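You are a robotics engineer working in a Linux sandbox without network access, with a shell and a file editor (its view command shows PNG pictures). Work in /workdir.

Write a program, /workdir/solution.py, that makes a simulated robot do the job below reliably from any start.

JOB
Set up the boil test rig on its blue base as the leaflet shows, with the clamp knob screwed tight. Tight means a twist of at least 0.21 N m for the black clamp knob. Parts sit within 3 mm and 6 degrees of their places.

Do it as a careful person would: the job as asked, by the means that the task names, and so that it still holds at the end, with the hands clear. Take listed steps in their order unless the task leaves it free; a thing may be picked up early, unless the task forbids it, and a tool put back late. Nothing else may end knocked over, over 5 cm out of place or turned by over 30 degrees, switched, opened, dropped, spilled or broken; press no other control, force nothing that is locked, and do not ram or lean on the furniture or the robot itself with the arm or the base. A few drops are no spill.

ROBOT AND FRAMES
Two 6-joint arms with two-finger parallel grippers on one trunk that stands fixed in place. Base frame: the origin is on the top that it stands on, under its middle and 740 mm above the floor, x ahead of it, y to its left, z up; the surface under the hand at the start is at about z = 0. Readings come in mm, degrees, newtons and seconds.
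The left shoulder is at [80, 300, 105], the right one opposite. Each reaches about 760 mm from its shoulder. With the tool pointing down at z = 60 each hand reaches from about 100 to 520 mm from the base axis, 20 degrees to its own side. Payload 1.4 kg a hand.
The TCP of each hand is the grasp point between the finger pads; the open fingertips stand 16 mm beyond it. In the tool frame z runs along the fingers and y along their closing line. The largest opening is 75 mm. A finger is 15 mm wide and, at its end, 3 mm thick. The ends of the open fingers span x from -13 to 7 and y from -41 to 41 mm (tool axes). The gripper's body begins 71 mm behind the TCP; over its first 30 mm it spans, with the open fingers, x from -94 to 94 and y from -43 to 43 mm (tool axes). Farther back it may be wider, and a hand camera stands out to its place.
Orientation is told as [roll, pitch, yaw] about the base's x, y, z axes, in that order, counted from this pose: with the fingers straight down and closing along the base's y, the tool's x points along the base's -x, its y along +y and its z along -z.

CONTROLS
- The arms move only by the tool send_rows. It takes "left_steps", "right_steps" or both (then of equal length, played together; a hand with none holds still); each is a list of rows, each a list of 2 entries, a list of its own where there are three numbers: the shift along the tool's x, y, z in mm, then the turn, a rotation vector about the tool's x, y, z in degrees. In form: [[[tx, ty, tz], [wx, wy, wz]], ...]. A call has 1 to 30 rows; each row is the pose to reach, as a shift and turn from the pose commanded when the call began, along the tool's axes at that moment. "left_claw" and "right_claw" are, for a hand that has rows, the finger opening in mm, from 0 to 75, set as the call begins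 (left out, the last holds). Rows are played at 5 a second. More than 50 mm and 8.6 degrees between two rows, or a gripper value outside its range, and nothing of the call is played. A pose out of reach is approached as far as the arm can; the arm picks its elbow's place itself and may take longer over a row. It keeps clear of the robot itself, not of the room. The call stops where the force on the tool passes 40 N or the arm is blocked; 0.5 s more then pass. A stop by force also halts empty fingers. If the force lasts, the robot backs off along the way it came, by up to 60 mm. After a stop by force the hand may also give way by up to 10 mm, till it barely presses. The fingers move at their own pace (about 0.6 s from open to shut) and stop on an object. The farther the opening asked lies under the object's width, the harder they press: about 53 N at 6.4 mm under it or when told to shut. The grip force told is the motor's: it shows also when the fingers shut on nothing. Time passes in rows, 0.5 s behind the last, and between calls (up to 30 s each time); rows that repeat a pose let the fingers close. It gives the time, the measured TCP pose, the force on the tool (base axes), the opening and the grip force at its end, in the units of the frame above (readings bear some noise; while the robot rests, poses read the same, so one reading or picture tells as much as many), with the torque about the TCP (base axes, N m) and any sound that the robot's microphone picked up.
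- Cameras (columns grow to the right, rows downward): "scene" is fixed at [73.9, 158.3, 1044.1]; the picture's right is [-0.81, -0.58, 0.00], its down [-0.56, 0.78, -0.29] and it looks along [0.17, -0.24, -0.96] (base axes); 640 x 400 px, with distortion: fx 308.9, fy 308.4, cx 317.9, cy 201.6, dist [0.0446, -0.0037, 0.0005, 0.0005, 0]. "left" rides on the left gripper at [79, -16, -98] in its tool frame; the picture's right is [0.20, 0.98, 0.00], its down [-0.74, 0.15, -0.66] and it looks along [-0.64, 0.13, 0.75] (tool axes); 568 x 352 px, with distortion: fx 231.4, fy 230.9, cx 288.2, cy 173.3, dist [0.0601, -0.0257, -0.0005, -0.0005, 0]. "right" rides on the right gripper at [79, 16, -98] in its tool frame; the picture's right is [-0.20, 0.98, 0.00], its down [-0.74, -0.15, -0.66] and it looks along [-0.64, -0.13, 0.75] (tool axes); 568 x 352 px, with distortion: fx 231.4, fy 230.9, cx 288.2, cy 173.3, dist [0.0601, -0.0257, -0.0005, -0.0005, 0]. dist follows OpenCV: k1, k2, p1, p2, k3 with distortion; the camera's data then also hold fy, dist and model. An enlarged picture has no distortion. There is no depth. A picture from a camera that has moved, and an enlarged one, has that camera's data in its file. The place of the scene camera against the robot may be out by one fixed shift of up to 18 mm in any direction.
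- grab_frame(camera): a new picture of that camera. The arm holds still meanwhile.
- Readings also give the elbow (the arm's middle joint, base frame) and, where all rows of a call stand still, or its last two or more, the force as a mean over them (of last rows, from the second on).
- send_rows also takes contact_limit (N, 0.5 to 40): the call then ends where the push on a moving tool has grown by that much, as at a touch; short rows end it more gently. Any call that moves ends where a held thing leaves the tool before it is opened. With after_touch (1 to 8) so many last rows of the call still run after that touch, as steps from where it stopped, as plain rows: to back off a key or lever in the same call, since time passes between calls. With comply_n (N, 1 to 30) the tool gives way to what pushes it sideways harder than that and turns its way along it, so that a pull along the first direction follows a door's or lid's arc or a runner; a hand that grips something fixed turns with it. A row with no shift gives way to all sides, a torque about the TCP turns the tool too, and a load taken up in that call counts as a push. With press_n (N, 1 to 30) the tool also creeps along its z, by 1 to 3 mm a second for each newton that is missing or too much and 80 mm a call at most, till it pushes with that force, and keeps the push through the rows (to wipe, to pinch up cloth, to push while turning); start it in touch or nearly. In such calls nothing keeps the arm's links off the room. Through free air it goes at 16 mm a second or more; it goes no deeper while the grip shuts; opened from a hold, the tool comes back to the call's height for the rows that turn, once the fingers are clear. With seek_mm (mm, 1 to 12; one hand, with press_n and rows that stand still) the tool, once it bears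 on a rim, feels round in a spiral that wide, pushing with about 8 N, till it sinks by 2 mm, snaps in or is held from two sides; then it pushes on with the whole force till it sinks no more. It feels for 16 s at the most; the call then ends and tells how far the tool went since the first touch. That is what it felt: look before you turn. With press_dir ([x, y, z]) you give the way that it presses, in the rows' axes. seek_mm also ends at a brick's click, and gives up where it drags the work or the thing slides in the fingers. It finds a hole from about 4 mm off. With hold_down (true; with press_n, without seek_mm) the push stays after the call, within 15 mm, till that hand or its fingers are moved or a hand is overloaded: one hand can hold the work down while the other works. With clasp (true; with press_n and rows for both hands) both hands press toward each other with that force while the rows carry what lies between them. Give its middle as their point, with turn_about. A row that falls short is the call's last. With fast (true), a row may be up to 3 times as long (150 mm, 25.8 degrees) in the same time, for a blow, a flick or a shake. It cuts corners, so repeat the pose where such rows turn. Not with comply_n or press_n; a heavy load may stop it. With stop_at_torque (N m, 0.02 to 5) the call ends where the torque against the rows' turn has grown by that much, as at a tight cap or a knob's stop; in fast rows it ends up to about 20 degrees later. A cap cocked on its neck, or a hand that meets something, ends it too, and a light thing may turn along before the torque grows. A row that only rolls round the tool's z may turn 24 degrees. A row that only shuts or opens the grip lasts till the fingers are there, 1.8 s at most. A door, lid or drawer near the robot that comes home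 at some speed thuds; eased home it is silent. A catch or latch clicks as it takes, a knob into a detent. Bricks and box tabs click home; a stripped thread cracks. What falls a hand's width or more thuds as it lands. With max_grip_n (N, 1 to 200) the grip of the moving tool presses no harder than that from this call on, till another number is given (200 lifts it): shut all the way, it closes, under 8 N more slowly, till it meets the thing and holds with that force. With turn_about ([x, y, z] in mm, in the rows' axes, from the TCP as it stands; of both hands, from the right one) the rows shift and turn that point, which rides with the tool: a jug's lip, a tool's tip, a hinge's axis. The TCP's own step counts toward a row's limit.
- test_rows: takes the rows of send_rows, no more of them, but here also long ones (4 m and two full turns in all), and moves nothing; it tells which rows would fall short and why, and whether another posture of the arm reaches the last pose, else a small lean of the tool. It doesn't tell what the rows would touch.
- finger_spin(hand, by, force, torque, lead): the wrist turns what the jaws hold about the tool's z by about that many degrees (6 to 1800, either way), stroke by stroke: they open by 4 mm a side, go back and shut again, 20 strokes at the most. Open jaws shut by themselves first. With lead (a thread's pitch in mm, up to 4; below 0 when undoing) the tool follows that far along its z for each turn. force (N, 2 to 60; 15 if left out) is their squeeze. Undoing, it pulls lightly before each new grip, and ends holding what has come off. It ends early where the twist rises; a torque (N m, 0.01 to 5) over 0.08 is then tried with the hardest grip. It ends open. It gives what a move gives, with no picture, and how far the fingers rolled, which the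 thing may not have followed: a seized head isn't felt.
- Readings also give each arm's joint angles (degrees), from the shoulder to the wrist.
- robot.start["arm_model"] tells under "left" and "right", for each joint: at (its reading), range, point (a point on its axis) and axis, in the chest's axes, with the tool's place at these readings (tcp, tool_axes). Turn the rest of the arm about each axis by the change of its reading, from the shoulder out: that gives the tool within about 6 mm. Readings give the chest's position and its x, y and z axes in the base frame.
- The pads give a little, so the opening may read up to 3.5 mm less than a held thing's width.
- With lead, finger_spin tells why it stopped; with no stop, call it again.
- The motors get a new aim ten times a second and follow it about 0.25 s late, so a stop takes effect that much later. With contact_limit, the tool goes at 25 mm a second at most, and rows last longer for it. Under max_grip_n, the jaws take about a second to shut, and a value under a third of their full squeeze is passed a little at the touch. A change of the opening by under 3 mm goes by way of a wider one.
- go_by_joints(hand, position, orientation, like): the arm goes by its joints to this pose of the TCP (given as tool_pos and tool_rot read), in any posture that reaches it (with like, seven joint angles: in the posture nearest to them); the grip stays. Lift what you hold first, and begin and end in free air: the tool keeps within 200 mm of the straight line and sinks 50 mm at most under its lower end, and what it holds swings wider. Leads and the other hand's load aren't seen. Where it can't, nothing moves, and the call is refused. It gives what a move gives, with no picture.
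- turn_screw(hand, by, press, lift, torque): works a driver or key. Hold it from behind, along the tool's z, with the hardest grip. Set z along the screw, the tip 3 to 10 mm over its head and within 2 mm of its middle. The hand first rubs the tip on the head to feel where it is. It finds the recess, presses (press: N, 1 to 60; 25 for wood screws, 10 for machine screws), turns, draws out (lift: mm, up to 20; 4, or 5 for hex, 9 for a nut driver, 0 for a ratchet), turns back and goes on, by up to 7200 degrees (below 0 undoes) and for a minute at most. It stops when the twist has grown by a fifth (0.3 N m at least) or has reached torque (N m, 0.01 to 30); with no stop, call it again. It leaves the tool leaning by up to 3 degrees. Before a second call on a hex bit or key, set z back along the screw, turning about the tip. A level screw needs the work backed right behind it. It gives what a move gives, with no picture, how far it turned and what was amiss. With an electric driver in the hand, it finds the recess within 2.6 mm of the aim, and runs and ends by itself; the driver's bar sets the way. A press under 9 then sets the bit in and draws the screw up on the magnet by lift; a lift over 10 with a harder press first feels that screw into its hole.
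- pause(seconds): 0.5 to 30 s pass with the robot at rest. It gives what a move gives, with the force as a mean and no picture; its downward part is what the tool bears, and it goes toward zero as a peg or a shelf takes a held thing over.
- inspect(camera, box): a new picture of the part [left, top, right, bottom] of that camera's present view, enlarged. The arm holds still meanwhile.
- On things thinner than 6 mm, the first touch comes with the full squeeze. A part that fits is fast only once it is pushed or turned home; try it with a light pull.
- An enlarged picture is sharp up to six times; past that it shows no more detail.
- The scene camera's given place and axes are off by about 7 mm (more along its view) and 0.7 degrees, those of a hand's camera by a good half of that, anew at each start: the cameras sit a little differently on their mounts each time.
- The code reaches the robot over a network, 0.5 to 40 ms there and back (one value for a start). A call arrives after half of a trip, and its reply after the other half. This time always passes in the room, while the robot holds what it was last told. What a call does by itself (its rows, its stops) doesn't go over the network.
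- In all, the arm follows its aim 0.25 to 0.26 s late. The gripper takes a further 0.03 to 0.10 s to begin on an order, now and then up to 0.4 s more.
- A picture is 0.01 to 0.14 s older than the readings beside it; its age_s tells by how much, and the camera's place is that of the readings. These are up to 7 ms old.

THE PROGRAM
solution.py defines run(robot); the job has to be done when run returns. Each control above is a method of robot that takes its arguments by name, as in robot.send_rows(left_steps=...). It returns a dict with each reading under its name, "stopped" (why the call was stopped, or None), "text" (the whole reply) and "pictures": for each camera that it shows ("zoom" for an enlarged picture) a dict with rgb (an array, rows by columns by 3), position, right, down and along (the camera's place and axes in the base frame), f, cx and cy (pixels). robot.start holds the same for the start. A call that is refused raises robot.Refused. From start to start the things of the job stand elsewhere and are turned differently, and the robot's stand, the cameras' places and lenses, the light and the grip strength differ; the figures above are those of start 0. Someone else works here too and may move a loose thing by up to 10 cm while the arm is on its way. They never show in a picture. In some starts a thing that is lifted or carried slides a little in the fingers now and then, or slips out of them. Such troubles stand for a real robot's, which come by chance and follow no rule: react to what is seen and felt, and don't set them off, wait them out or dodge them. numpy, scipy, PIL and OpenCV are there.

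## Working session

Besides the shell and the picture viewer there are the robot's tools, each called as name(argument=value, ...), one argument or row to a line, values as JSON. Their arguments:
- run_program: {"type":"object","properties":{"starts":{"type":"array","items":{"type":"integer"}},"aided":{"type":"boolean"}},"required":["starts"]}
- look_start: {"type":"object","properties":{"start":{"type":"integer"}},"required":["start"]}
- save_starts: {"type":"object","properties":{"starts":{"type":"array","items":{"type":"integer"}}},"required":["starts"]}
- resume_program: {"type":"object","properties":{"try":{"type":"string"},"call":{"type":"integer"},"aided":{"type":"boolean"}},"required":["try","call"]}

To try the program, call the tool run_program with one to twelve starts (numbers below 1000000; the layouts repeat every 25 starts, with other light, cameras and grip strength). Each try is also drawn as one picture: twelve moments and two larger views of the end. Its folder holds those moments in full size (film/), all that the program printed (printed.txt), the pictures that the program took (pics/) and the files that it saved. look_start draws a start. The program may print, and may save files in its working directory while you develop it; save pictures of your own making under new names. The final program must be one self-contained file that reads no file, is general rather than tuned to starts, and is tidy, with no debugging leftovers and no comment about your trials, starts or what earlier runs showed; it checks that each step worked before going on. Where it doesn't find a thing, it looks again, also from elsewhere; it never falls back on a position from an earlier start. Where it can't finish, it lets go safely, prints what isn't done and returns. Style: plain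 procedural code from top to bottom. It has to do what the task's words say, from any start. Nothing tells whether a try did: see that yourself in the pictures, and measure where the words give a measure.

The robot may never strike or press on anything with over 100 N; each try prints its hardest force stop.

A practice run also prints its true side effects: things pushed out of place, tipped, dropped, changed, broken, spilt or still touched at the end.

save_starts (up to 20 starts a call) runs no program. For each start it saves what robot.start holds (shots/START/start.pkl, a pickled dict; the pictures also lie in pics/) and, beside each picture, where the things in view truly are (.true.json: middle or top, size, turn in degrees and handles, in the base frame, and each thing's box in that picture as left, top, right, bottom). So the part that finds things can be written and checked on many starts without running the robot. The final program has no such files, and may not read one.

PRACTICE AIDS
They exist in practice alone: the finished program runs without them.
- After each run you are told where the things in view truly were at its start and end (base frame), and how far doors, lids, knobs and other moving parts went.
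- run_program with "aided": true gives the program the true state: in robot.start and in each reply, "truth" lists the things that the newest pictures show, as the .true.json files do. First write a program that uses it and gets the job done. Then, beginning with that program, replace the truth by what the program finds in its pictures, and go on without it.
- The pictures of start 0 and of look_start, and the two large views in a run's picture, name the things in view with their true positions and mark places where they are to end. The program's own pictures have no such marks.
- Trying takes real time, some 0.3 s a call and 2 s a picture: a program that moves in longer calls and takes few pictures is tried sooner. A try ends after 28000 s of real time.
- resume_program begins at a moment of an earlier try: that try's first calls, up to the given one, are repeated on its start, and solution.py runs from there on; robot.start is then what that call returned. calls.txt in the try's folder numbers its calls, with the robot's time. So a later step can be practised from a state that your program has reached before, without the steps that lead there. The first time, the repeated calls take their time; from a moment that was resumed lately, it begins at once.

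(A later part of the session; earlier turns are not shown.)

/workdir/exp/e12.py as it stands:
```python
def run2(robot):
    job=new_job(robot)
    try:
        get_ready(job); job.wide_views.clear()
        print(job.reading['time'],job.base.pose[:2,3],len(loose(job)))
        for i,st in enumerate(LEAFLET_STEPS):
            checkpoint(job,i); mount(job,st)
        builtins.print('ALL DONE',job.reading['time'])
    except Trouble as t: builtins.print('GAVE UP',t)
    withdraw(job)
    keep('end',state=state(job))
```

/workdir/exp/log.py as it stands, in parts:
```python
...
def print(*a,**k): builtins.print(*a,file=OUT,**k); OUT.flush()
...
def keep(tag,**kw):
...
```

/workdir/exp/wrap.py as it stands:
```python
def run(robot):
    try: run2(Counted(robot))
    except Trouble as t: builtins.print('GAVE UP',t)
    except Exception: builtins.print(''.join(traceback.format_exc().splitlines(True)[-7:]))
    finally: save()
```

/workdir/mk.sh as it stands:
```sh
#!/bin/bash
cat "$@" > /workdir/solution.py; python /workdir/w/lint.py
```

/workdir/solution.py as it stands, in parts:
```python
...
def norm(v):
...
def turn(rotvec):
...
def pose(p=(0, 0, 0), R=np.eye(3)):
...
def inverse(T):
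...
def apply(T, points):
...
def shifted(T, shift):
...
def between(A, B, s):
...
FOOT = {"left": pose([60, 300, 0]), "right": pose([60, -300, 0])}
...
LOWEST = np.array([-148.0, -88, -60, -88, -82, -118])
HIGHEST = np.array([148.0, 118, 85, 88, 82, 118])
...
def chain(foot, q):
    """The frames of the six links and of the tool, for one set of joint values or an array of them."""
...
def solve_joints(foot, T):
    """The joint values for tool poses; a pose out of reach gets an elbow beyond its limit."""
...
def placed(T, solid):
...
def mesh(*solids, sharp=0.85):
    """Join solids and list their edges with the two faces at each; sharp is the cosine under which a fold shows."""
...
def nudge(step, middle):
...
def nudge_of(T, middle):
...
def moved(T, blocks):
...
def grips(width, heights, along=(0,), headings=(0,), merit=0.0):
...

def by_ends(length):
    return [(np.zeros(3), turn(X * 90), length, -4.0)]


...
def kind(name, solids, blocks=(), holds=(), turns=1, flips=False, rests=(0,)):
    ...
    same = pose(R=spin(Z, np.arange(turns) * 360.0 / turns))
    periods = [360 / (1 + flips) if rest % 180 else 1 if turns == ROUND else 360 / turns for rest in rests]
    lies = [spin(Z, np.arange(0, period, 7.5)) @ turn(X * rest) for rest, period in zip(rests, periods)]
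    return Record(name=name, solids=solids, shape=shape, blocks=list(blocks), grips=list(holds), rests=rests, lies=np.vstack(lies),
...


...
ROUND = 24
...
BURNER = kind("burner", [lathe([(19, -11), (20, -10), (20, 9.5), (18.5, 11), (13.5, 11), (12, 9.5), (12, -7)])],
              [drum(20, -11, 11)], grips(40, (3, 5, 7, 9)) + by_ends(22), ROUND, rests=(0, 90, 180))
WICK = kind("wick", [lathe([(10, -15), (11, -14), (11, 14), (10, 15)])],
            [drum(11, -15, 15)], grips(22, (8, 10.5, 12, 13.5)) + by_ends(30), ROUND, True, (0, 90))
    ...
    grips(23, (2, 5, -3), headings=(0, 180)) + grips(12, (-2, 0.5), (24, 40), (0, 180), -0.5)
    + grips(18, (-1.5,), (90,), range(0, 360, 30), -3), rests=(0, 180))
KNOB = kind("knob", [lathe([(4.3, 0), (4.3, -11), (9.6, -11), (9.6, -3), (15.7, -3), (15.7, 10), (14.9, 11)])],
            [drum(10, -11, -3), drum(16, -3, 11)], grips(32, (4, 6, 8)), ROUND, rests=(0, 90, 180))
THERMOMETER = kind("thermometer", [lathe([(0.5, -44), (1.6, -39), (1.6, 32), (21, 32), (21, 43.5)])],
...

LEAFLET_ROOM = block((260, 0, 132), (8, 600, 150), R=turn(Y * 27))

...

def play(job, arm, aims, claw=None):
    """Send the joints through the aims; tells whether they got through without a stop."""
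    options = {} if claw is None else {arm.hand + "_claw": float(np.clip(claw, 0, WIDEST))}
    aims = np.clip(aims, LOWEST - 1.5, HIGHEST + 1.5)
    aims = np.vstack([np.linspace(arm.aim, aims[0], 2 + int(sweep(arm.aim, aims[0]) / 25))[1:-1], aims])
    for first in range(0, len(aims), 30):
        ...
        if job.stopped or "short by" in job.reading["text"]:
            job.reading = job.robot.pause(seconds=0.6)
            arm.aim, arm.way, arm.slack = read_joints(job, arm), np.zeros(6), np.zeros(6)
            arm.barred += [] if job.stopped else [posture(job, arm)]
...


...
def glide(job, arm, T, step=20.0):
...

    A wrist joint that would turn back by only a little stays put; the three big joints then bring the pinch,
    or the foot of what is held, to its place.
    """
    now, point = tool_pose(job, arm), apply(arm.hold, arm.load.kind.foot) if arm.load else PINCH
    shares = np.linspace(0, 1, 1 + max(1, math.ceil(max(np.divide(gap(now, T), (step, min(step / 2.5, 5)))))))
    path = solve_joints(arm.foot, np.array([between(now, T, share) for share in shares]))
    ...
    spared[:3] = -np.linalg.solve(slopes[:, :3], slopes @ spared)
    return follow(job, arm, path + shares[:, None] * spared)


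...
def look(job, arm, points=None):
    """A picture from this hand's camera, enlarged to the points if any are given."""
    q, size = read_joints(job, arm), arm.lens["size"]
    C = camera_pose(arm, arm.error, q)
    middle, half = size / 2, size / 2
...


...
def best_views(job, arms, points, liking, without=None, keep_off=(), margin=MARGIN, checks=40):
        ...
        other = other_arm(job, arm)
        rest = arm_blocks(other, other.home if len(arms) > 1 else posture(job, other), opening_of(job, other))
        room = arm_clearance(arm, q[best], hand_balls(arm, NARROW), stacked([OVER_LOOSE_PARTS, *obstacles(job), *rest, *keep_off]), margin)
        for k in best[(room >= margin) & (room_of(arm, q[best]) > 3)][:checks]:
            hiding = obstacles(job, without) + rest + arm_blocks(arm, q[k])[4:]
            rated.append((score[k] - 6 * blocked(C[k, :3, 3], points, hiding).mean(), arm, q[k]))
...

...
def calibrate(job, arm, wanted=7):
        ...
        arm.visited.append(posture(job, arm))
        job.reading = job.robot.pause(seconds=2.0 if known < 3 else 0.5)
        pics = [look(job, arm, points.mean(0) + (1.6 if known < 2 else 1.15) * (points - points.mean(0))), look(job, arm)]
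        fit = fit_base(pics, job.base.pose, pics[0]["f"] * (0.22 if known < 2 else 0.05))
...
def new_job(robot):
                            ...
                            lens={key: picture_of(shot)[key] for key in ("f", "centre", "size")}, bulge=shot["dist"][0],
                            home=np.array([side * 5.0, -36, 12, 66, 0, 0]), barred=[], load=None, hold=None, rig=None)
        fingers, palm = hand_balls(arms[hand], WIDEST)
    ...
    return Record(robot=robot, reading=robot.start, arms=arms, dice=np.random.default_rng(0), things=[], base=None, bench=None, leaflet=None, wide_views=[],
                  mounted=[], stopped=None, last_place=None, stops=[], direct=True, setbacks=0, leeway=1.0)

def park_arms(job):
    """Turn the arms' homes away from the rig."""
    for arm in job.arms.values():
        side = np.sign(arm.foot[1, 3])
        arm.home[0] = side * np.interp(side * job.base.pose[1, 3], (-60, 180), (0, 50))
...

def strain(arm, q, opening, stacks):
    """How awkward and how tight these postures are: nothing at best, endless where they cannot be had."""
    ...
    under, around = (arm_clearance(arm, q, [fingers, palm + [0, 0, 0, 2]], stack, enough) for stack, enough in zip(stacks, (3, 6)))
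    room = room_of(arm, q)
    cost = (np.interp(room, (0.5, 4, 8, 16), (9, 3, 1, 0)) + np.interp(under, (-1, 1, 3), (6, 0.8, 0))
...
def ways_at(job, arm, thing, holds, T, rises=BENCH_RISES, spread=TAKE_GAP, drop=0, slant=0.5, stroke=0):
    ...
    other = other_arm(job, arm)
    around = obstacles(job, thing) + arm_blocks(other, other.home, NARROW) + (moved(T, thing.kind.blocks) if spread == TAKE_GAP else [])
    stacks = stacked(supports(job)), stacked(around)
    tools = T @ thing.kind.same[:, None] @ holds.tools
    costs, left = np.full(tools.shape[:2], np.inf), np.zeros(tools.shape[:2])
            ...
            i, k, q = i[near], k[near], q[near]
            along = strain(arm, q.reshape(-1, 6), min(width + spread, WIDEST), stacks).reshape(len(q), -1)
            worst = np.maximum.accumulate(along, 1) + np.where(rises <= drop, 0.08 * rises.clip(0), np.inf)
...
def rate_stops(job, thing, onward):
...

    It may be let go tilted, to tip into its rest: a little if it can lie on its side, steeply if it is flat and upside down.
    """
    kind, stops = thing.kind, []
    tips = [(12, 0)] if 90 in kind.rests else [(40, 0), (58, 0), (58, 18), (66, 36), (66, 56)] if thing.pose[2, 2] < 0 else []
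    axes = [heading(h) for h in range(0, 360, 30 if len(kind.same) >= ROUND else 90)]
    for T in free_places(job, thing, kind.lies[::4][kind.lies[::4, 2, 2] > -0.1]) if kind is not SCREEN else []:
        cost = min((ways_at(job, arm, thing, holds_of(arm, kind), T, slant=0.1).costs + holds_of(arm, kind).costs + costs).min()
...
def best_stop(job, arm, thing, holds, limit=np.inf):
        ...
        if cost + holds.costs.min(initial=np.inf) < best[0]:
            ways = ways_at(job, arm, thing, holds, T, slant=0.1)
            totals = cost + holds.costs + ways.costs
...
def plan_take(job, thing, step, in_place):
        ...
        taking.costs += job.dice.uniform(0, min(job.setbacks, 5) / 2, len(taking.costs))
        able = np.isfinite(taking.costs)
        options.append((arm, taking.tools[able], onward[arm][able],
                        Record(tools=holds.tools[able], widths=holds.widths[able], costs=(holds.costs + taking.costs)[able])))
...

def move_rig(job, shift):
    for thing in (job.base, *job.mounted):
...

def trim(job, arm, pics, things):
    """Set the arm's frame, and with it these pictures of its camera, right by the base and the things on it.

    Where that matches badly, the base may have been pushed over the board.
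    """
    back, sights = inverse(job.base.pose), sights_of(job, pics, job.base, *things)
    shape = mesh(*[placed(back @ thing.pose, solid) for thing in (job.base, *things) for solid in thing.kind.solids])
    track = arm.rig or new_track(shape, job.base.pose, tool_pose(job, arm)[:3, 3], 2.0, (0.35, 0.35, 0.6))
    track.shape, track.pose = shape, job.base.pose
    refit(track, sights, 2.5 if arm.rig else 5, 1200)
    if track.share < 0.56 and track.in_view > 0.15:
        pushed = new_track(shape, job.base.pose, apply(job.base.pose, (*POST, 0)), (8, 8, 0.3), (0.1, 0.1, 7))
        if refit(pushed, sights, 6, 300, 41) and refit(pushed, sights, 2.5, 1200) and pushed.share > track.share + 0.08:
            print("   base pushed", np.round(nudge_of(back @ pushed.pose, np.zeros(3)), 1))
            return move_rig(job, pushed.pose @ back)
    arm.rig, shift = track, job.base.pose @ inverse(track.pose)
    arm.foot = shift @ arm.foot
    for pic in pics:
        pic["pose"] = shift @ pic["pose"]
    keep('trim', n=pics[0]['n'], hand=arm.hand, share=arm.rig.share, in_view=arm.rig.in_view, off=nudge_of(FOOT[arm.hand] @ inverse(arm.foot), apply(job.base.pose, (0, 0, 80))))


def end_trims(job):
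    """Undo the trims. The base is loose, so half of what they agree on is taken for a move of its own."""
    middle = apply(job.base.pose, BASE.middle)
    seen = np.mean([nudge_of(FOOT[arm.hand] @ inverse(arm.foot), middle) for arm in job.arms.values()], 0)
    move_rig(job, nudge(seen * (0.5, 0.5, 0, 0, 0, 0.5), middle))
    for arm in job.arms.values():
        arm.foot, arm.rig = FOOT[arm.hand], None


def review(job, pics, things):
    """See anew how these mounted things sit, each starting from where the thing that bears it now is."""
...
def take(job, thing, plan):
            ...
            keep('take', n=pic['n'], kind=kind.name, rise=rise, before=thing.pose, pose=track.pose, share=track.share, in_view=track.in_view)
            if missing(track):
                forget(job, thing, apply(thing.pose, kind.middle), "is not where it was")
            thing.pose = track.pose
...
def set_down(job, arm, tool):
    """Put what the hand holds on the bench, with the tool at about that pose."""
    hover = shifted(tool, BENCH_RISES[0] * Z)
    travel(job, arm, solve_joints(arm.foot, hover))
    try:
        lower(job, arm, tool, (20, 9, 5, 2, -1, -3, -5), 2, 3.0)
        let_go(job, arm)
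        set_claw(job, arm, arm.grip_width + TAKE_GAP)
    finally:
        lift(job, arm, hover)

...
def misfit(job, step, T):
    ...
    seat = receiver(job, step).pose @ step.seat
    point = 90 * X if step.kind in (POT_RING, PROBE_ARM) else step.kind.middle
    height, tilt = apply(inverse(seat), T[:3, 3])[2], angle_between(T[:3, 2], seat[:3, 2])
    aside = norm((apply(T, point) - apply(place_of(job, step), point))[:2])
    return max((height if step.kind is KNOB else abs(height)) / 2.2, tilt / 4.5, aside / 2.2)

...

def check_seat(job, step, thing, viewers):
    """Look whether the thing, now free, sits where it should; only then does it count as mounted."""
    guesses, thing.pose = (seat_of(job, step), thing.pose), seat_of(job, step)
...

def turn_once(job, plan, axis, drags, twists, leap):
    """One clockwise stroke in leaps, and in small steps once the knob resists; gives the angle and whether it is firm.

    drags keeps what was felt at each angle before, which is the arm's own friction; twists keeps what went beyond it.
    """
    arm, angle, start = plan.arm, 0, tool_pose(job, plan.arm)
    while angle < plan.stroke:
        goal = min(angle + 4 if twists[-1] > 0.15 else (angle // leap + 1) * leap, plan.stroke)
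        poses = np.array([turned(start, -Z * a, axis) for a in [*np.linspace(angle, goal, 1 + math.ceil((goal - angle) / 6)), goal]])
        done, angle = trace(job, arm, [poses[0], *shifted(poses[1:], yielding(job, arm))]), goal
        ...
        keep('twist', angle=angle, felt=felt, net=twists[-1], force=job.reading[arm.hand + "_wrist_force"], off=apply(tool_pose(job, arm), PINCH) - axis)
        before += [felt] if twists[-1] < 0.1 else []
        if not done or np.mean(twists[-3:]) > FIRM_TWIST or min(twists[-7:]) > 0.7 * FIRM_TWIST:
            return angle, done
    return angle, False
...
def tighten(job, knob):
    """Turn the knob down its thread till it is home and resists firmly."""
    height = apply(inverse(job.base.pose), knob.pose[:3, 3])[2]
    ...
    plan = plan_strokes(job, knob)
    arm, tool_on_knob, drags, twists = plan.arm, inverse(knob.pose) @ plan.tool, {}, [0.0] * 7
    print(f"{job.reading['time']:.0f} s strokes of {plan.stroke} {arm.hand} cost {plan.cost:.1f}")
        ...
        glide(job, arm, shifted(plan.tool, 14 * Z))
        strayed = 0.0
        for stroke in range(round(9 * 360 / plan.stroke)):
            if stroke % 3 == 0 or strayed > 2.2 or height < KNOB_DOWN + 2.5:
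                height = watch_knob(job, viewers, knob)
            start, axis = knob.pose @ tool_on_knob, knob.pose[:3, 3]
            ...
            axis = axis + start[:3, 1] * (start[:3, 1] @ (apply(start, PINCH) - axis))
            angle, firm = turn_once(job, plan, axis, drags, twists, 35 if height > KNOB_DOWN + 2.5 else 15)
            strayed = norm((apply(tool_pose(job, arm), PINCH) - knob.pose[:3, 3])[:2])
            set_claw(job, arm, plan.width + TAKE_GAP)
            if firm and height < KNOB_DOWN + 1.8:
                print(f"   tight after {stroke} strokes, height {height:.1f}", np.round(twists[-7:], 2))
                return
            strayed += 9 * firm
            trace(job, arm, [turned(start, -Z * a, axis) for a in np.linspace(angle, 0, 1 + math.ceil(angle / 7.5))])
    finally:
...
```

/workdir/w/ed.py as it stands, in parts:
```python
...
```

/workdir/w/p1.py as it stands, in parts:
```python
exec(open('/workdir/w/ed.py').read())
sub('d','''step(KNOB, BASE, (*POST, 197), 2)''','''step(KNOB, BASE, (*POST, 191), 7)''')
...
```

View /workdir/w/a.png

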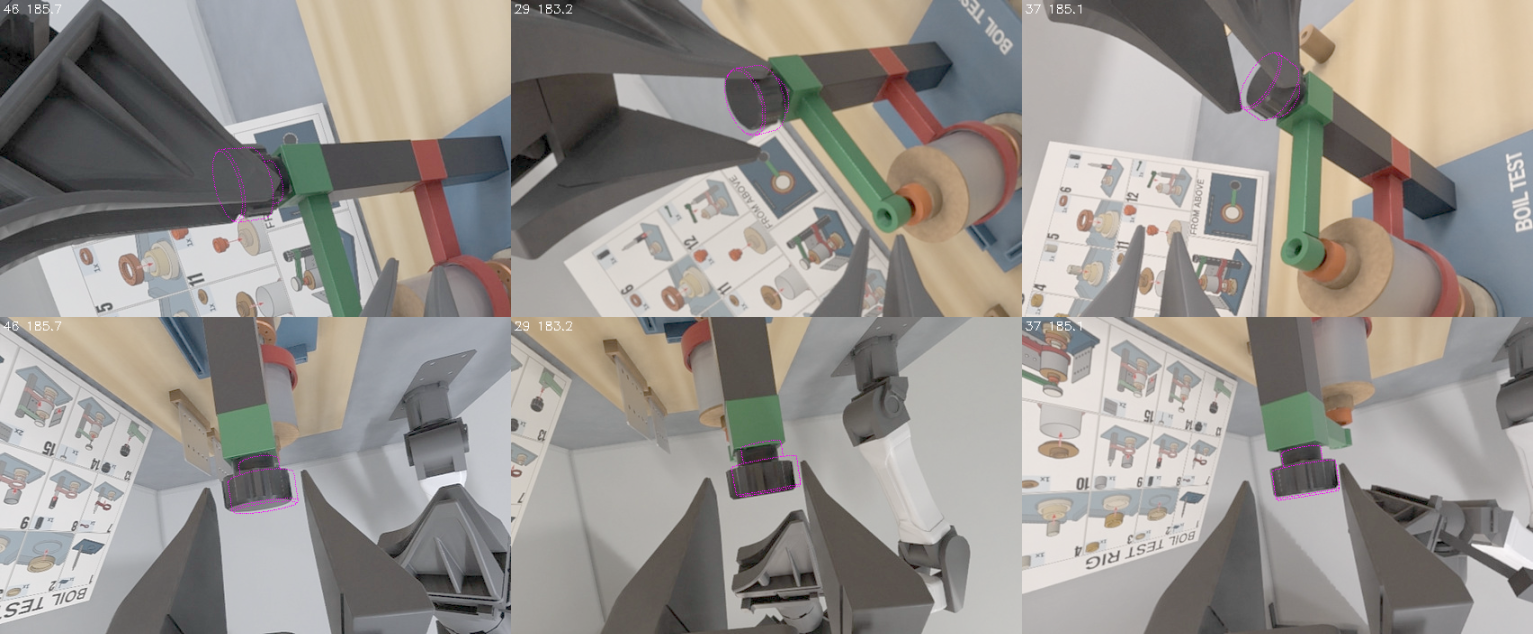

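```bash
cd /workdir/w; cat > e1.py <<'E'
exec(open('/workdir/w/ed.py').read())
# motion
sub('f',"""    aims = np.clip(aims, LOWEST - 1.5, HIGHEST + 1.5)
""","""    aims, arm.meant, job.at_rest = np.clip(aims, LOWEST - 1.5, HIGHEST + 1.5), None, False
""")
sub('f',"""            job.reading = job.robot.pause(seconds=0.6)
            arm.aim,""","""            rest(job)
            arm.aim,""")
sub('f',"""def play(job, arm, aims, claw=None):""","""def rest(job, seconds=0.5):
    job.reading, job.at_rest = job.robot.pause(seconds=seconds), True


def play(job, arm, aims, claw=None):""")
sub('f',"""    A wrist joint that would turn back by only a little stays put; the three big joints then bring the pinch,
    or the foot of what is held, to its place.
    \"\"\"
    now, point = tool_pose(job, arm), apply(arm.hold, arm.load.kind.foot) if arm.load else PINCH
""","""    Only a part of the last glide's miss is made good, or the soft joints would hunt. A wrist joint that would turn back
    by only a little stays put; the three big joints then bring the pinch, or the foot of what is held, to its place.
    \"\"\"
    now, point = tool_pose(job, arm), apply(arm.hold, arm.load.kind.foot) if arm.load else PINCH
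    if arm.meant is not None:
        now = between(now, true_tool(arm, arm.error, arm.meant), 0.35)
""")
sub('f',"""    return follow(job, arm, path + shares[:, None] * spared)
""","""    path += shares[:, None] * spared
    done = follow(job, arm, np.vstack([path, path[-1], path[-1]]))
    arm.meant = as_read(arm, path[-1]) if done else None
    return done
""")
sub('g',"""    q, size = read_joints(job, arm), arm.lens["size"]
""","""    if not job.at_rest:
        rest(job)
    q, size = read_joints(job, arm), arm.lens["size"]
""")
sub('g',"        job.reading = job.robot.pause(seconds=2.0 if known < 3 else 0.5)\n","        rest(job, 2.0 if known < 3 else 0.5)\n")
sub('g',"        rest = arm_blocks(other,","        idle = arm_blocks(other,")
sub('g',"*obstacles(job), *rest, *keep_off","*obstacles(job), *idle, *keep_off")
sub('g',"obstacles(job, without) + rest +","obstacles(job, without) + idle +")
sub('g',"barred=[], load=None,","meant=None, barred=[], load=None,")
sub('g',"mounted=[], stopped=None,","mounted=[], at_rest=True, stopped=None,")
# parts
sub('d',"""            ROUND, rests=(0, 90, 180))
PROBE_ARM""","""            ROUND, rests=(0, 63, 90, 180))
PROBE_ARM""")
sub('d',"grips(32, (4, 6, 8)), ROUND, rests=(0, 90, 180))","grips(32, (4, 6, 8)), ROUND, rests=(0, 53, 90, 180))")
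sub('d',"""    + grips(18, (-1.5,), (90,), range(0, 360, 30), -3), rests=(0, 180))""","""    + grips(18, (-1.5,), (90,), range(0, 360, 30), -3) + by_ends(12, (30, 0, -4)), rests=(0, 90, 180, 270))""")
sub('d',"""def by_ends(length):
    return [(np.zeros(3), turn(X * 90), length, -4.0)]""","""def by_ends(length, at=(0, 0, 0)):
    return [(np.array(at, float), turn(X * side), length, -4.0) for side in (90, -90)]""")
sub('d',"""LEAFLET_ROOM =""","""FLAT = (TILE, SIMMER, LID, POT_RING, PROBE_ARM)
LEAFLET_ROOM =""")
sub('d',"periods = [360 / (1 + flips) if rest % 180 else 1 if turns == ROUND else 360 / turns for rest in rests]","periods = [360 / (1 + flips) if tilt % 180 else 1 if turns == ROUND else 360 / turns for tilt in rests]")
sub('d',"turn(X * rest) for rest, period in zip","turn(X * tilt) for tilt, period in zip")
# plan
cut('i','def strain(','    room = room_of(arm, q)','''def strain(arm, q, width, spread, stacks):
    """How awkward and how tight these postures are: nothing at best, endless where they cannot be had.

    The stacks are what lies under the hand, what the open hand must keep clear of, and what the shut fingers must.
    """
    (fingers, palm), shut = hand_balls(arm, min(width + spread, WIDEST)), hand_balls(arm, width)[0]
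    under, around = (arm_clearance(arm, q, [fingers, palm + [0, 0, 0, 2]], stack, enough) for stack, enough in zip(stacks, (3, 6)))
    around = np.minimum(around, 2 * clearance(apply(chain(arm.foot, q)[-1], shut[:, :3]), shut[:, 3], stacks[2], 3) + 1)
''')
sub('i',"""    around = obstacles(job, thing) + arm_blocks(other, other.home, NARROW) + (moved(T, thing.kind.blocks) if spread == TAKE_GAP else [])
    stacks = stacked(supports(job)), stacked(around)
""","""    around = obstacles(job, thing) + arm_blocks(other, other.home, NARROW)
    stacks = stacked(supports(job)), stacked(around + (moved(T, thing.kind.blocks) if spread == TAKE_GAP else [])), stacked(around)
""")
sub('i',"q.reshape(-1, 6), min(width + spread, WIDEST), stacks)","q.reshape(-1, 6), width, spread, stacks)")
sub('i',"steeply if it is flat and upside down.","steeply if it is flat and lies wrong.")
sub('i',"""    tips = [(12, 0)] if 90 in kind.rests else [(40, 0), (58, 0), (58, 18), (66, 36), (66, 56)] if thing.pose[2, 2] < 0 else []
""","""    tips = [(12, 0)] if kind not in FLAT else [(40, 0), (58, 0), (58, 18), (66, 36), (66, 56)] if thing.pose[2, 2] < 0.5 else []
    turns = kind.lies[::4][kind.lies[::4, 2, 2] > (0.9 if kind in FLAT else -0.1)]
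""")
sub('i',"free_places(job, thing, kind.lies[::4][kind.lies[::4, 2, 2] > -0.1]) if","free_places(job, thing, turns) if")
sub('i',"ways = ways_at(job, arm, thing, holds, T, slant=0.1)","ways = ways_at(job, arm, thing, holds, T, slant=0.8 if thing.kind in FLAT and T[2, 2] < 0.9 else 0.1)")
sub('i',"""        able = np.isfinite(taking.costs)
""","""        eyes = apply(taking.tools, arm.given_mount[:3, 3]) + 20 * Z
        taking.costs += 3 * blocked(apply(thing.pose, thing.kind.middle), eyes, obstacles(job, thing))
        able = np.isfinite(taking.costs)
""")
# hand
cut('j','def trim(','    keep(\'trim\'','''def trim(job, arm, pics, things):
    """Set the arm's frame, and with it these pictures of its camera, right by the base and the things on it.

    Where that matches badly, the base may have been pushed over the board, and is sought more widely.
    """
    back, sights = inverse(job.base.pose), sights_of(job, pics, job.base, *things)
    shape = mesh(*[placed(back @ thing.pose, solid) for thing in (job.base, *things) for solid in thing.kind.solids])
    track = arm.rig or new_track(shape, job.base.pose, tool_pose(job, arm)[:3, 3], 2.0, (0.35, 0.35, 0.6))
    track.shape, track.pose = shape, job.base.pose
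    refit(track, sights, 2.5 if arm.rig else 5, 1200)
    if track.share < 0.58 and track.in_view > 0.1:
        wide = new_track(shape, job.base.pose, apply(job.base.pose, (*POST, 80)), (7, 7, 1.5), (0.3, 0.3, 4))
        if refit(wide, sights, 6, 300, 41) and refit(wide, sights, 2.5, 1200) and wide.share > track.share + 0.06:
            print("   wide trim", arm.hand[0], np.round(nudge_of(back @ wide.pose, np.array([*POST, 80])), 1))
            track = wide
    arm.rig, shift = track, job.base.pose @ inverse(track.pose)
    arm.foot = shift @ arm.foot
    for pic in pics:
        pic["pose"] = shift @ pic["pose"]
''')
cut('j','def end_trims(','    for arm in job.arms.values():\n        arm.foot, arm.rig','''def end_trims(job):
    """Undo the trims. The base is loose, so most of what they agree on is taken for a move of its own."""
    middle = apply(job.base.pose, BASE.middle)
    seen = [nudge_of(FOOT[arm.hand] @ inverse(arm.foot), middle) for arm in job.arms.values() if arm.rig]
    if seen:
        move = np.mean(seen, 0) * (1, 1, 0, 0, 0, 1)
        shift = nudge(move * np.clip(norm(move) / 5, 0.5, 1), middle)
        for thing in (job.base, *job.mounted):
            thing.pose = shift @ thing.pose
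''')
cut('j','def move_rig(','def trim(','')
sub('j',"""            if missing(track):
                forget(job, thing, apply(thing.pose, kind.middle), "is not where it was")""","""            if missing(track) and (rise > 20 or track.share < 0.3):
                forget(job, thing, apply(thing.pose, kind.middle), "is not where it was")""")
sub('j',"""        set_claw(job, arm, arm.grip_width + TAKE_GAP)
    finally:
        lift(job, arm, hover)""","""        set_claw(job, arm, arm.grip_width + TAKE_GAP)
    finally:
        lift(job, arm, shifted(tool, BENCH_RISES[0] * upward(tool)))""")
sub('j',"""    hover = shifted(tool, BENCH_RISES[0] * Z)
    travel(job, arm, solve_joints(arm.foot, hover))
""","""    travel(job, arm, solve_joints(arm.foot, shifted(tool, BENCH_RISES[0] * upward(tool))))
""")
sub('j',"""    point = 90 * X if step.kind in (POT_RING, PROBE_ARM) else step.kind.middle
""","""    point = 90 * X if step.kind in (POT_RING, PROBE_ARM) else step.kind.foot if step.kind is SCREEN else step.kind.middle
""")
sub('j',"""    aside = norm((apply(T, point) - apply(place_of(job, step), point))[:2])
""","""    from_place, from_best = (norm((apply(T, point) - apply(goal, point))[:2]) for goal in (place_of(job, step), seat_of(job, step)))
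    aside = min(from_place, from_best + 1)
""")
sub('j',"""        check_seat(job, step, thing, viewers)
""","""        arm.rig = None
        check_seat(job, step, thing, viewers)
""")
sub('j',"""    end_trims(job)
    pics = watch_rig(job, viewers, box_around(KNOB, knob.pose, 30), False)
    track = new_track(KNOB.shape, knob.pose, knob.pose[:3, 3], (0.4, 0.4, 1.5), 1.0)
    refit(track, sights_of(job, pics, knob), 2, tries=3)
""","""    end_trims(job)
    rest(job, 1.2)
    pics = watch_rig(job, viewers, box_around(KNOB, knob.pose, 22), False)
    track = new_track(KNOB.shape, knob.pose, knob.pose[:3, 3], (0.4, 0.4, 1.5), 1.0)
    refit(track, sights_of(job, pics, knob), 2, tries=7)
""")
sub('j','''def turn_once(job, plan, axis, drags, twists, leap):
    """One clockwise stroke in leaps, and in small steps once the knob resists; gives the angle and whether it is firm.

    drags keeps what was felt at each angle before, which is the arm's own friction; twists keeps what went beyond it.
    """
    arm, angle, start = plan.arm, 0, tool_pose(job, plan.arm)
    while angle < plan.stroke:
        goal = min(angle + 4 if twists[-1] > 0.15 else (angle // leap + 1) * leap, plan.stroke)
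''','''def turn_once(job, plan, axis, drags, leap):
    """One clockwise stroke in leaps, and in small steps once the knob resists; gives the angle and whether it is firm.

    drags keeps what was felt at each angle before, which is the arm's own friction; only the twist beyond that counts.
    """
    arm, angle, start, twists = plan.arm, 0, tool_pose(job, plan.arm), [0.0]
    while angle < plan.stroke:
        goal = min(angle + 4 if twists[-1] > 0.15 else (angle // leap + 1) * leap, plan.stroke)
''')
sub('j',"""        before += [felt] if twists[-1] < 0.1 else []
        if not done or np.mean(twists[-3:]) > FIRM_TWIST or min(twists[-7:]) > 0.7 * FIRM_TWIST:
""","""        before += [felt] if twists[-1] < 0.1 and leap > 10 else []
        if not done or np.mean(twists[-3:]) > FIRM_TWIST or min(twists[-7:]) > 0.7 * FIRM_TWIST:
            print("   firm", angle, np.round(twists[-7:], 2))
""")
sub('j',"arm, tool_on_knob, drags, twists = plan.arm, inverse(knob.pose) @ plan.tool, {}, [0.0] * 7","arm, tool_on_knob, drags = plan.arm, inverse(knob.pose) @ plan.tool, {}")
sub('j','''"""Turn the knob down its thread till it is home and resists firmly."""''','''"""Turn the knob down its thread till it is home and resists firmly in two strokes running."""''')
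sub('j',"""        strayed = 0.0
        for stroke in range(round(9 * 360 / plan.stroke)):
            if stroke % 3 == 0 or strayed > 2.2 or height < KNOB_DOWN + 2.5:
""","""        strayed, firm = 0.0, False
        for stroke in range(round(9 * 360 / plan.stroke)):
            if stroke % 3 == 0 or strayed > 2.2 or firm:
""")
sub('j',"""            angle, firm = turn_once(job, plan, axis, drags, twists, 35 if height > KNOB_DOWN + 2.5 else 15)
""","""            was_firm = firm
            angle, firm = turn_once(job, plan, axis, drags, 6 if firm else 35 if height > KNOB_DOWN + 3.5 else 15)
""")
sub('j',"""            if firm and height < KNOB_DOWN + 1.8:
                print(f"   tight after {stroke} strokes, height {height:.1f}", np.round(twists[-7:], 2))
                return
            strayed += 9 * firm
""","""            if firm and was_firm and height < KNOB_DOWN + 3.5:
                print(f"   tight after {stroke} strokes, height {height:.1f}")
                return
""")
E
python e1.py; cd ..; ./mk.sh src/[a-j]_*.py exp/log.py exp/wrap.py exp/e12.py; grep -n "rest\b" solution.py | grep -v 'rest(job' | head; sed 's/  */ /g' runs/032_start27/out.txt | sed -n '/lid/,/probe/p' | cut -c1-120
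```

```text
830:    job.reading, job.at_rest = job.robot.pause(seconds=seconds), True
836:    aims, arm.meant, job.at_rest = np.clip(aims, LOWEST - 1.5, HIGHEST + 1.5), None, False
979:    if not job.at_rest:
1225:                  mounted=[], at_rest=True, stopped=None, last_place=None, stops=[], direct=True, setbacks=0, leeway=1.0)
1474:    """The way that is nearest to straight up and lies along the pads."""
1569:    It may be let go tilted, to tip into its rest: a little if it can lie on its side, steeply if it is flat and lies wrong.
2137:    nearest = min(loose(job), key=lambda thing: norm(apply(thing.pose, thing.kind.middle) - place), default=None)
2138:    scan(job, take_view(job, best_views(job, list(job.arms.values()), points, liking, nearest, checks=12)))
794 s lid l 2.7 left -0.7/0 2 seen 0.74 1.00 misfit 0.4 [ 0.8 0.6 -2. 0.5 2.1]
 ! the bung was not found
1137 s bung l 3.1 left -1.1/0 2 seen 0.83 0.90 misfit 0.3 [ 1.5 0.1 -1.1 0.3 1.5]
1191 s probe arm r 3.4 STOP 1209.6 ['travel', 'seat', 'deliver'] stopped in row 15 (right hand): the held thing left the
```

```bash
cd /workdir/w; cat > t2.py <<'E'
exec(open('show.py').read().split("\nif __name__")[0])
L=load(32,27); idx=[]
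for i,e in enumerate(L):
    if e['tag']=='pic' and e['by']=='scan' and 850<e['reading']['time']<1150:
        C=e['pic']['pose']; p=apply(inverse(C),(199,8,18)); uv=p[:2]/p[2]*e['pic']['f']+e['pic']['centre']
        b=[T[:3,3].round() for n,T,h,s in e['state']['things'] if n=='bung']
        if (uv>0).all() and (uv<(568,352)).all(): print(i,'%.0f'%e['reading']['time'],'f%.0f'%e['pic']['f'],uv.round(),b); idx.append(i)
print([(e['reading']['time'],[T[:3,3].round() for n,T,h,s in e['state']['things'] if n=='bung']) for e in L if e['tag']=='pic' and e['by']=='scan' and e['pic']['f']<240 and 800<e['reading']['time']<900])
pics(L,idx[:6],3)
E
python t2.py | cut -c1-400 | head -30
```

```text
1107 851 f234 [236. 292.] []
1110 861 f234 [62. 23.] []
1111 861 f408 [107.  40.] []
1117 878 f234 [173. 198.] []
1118 878 f409 [297. 154.] []
1131 911 f234 [396. 220.] []
1133 911 f475 [274. 252.] []
1134 911 f486 [244. 169.] []
1135 911 f474 [224. 138.] [array([198.,   7.,  18.])]
1136 911 f446 [240. 101.] [array([198.,   7.,  18.])]
1138 922 f234 [162.  90.] [array([198.,   7.,  18.])]
1139 922 f351 [238.  86.] []
1140 922 f234 [162.  90.] []
1142 930 f234 [385. 124.] []
1143 930 f461 [233. 243.] []
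1144 930 f470 [242. 123.] []
1145 930 f462 [210.  49.] []
1147 934 f234 [411. 107.] []
1148 934 f578 [198. 263.] []
1149 934 f580 [294. 105.] []
1156 952 f234 [373. 211.] []
1157 952 f642 [276. 199.] []
1159 957 f234 [417. 141.] [array([198.,   7.,  18.])]
1160 957 f301 [374. 182.] []
1163 967 f234 [416. 176.] []
1164 967 f515 [237. 270.] []
1165 967 f591 [269. 126.] []
1171 982 f234 [164. 208.] []
1172 982 f479 [300. 166.] []
1174 987 f234 [159. 107.] [array([197.,   6.,  16.])]
```

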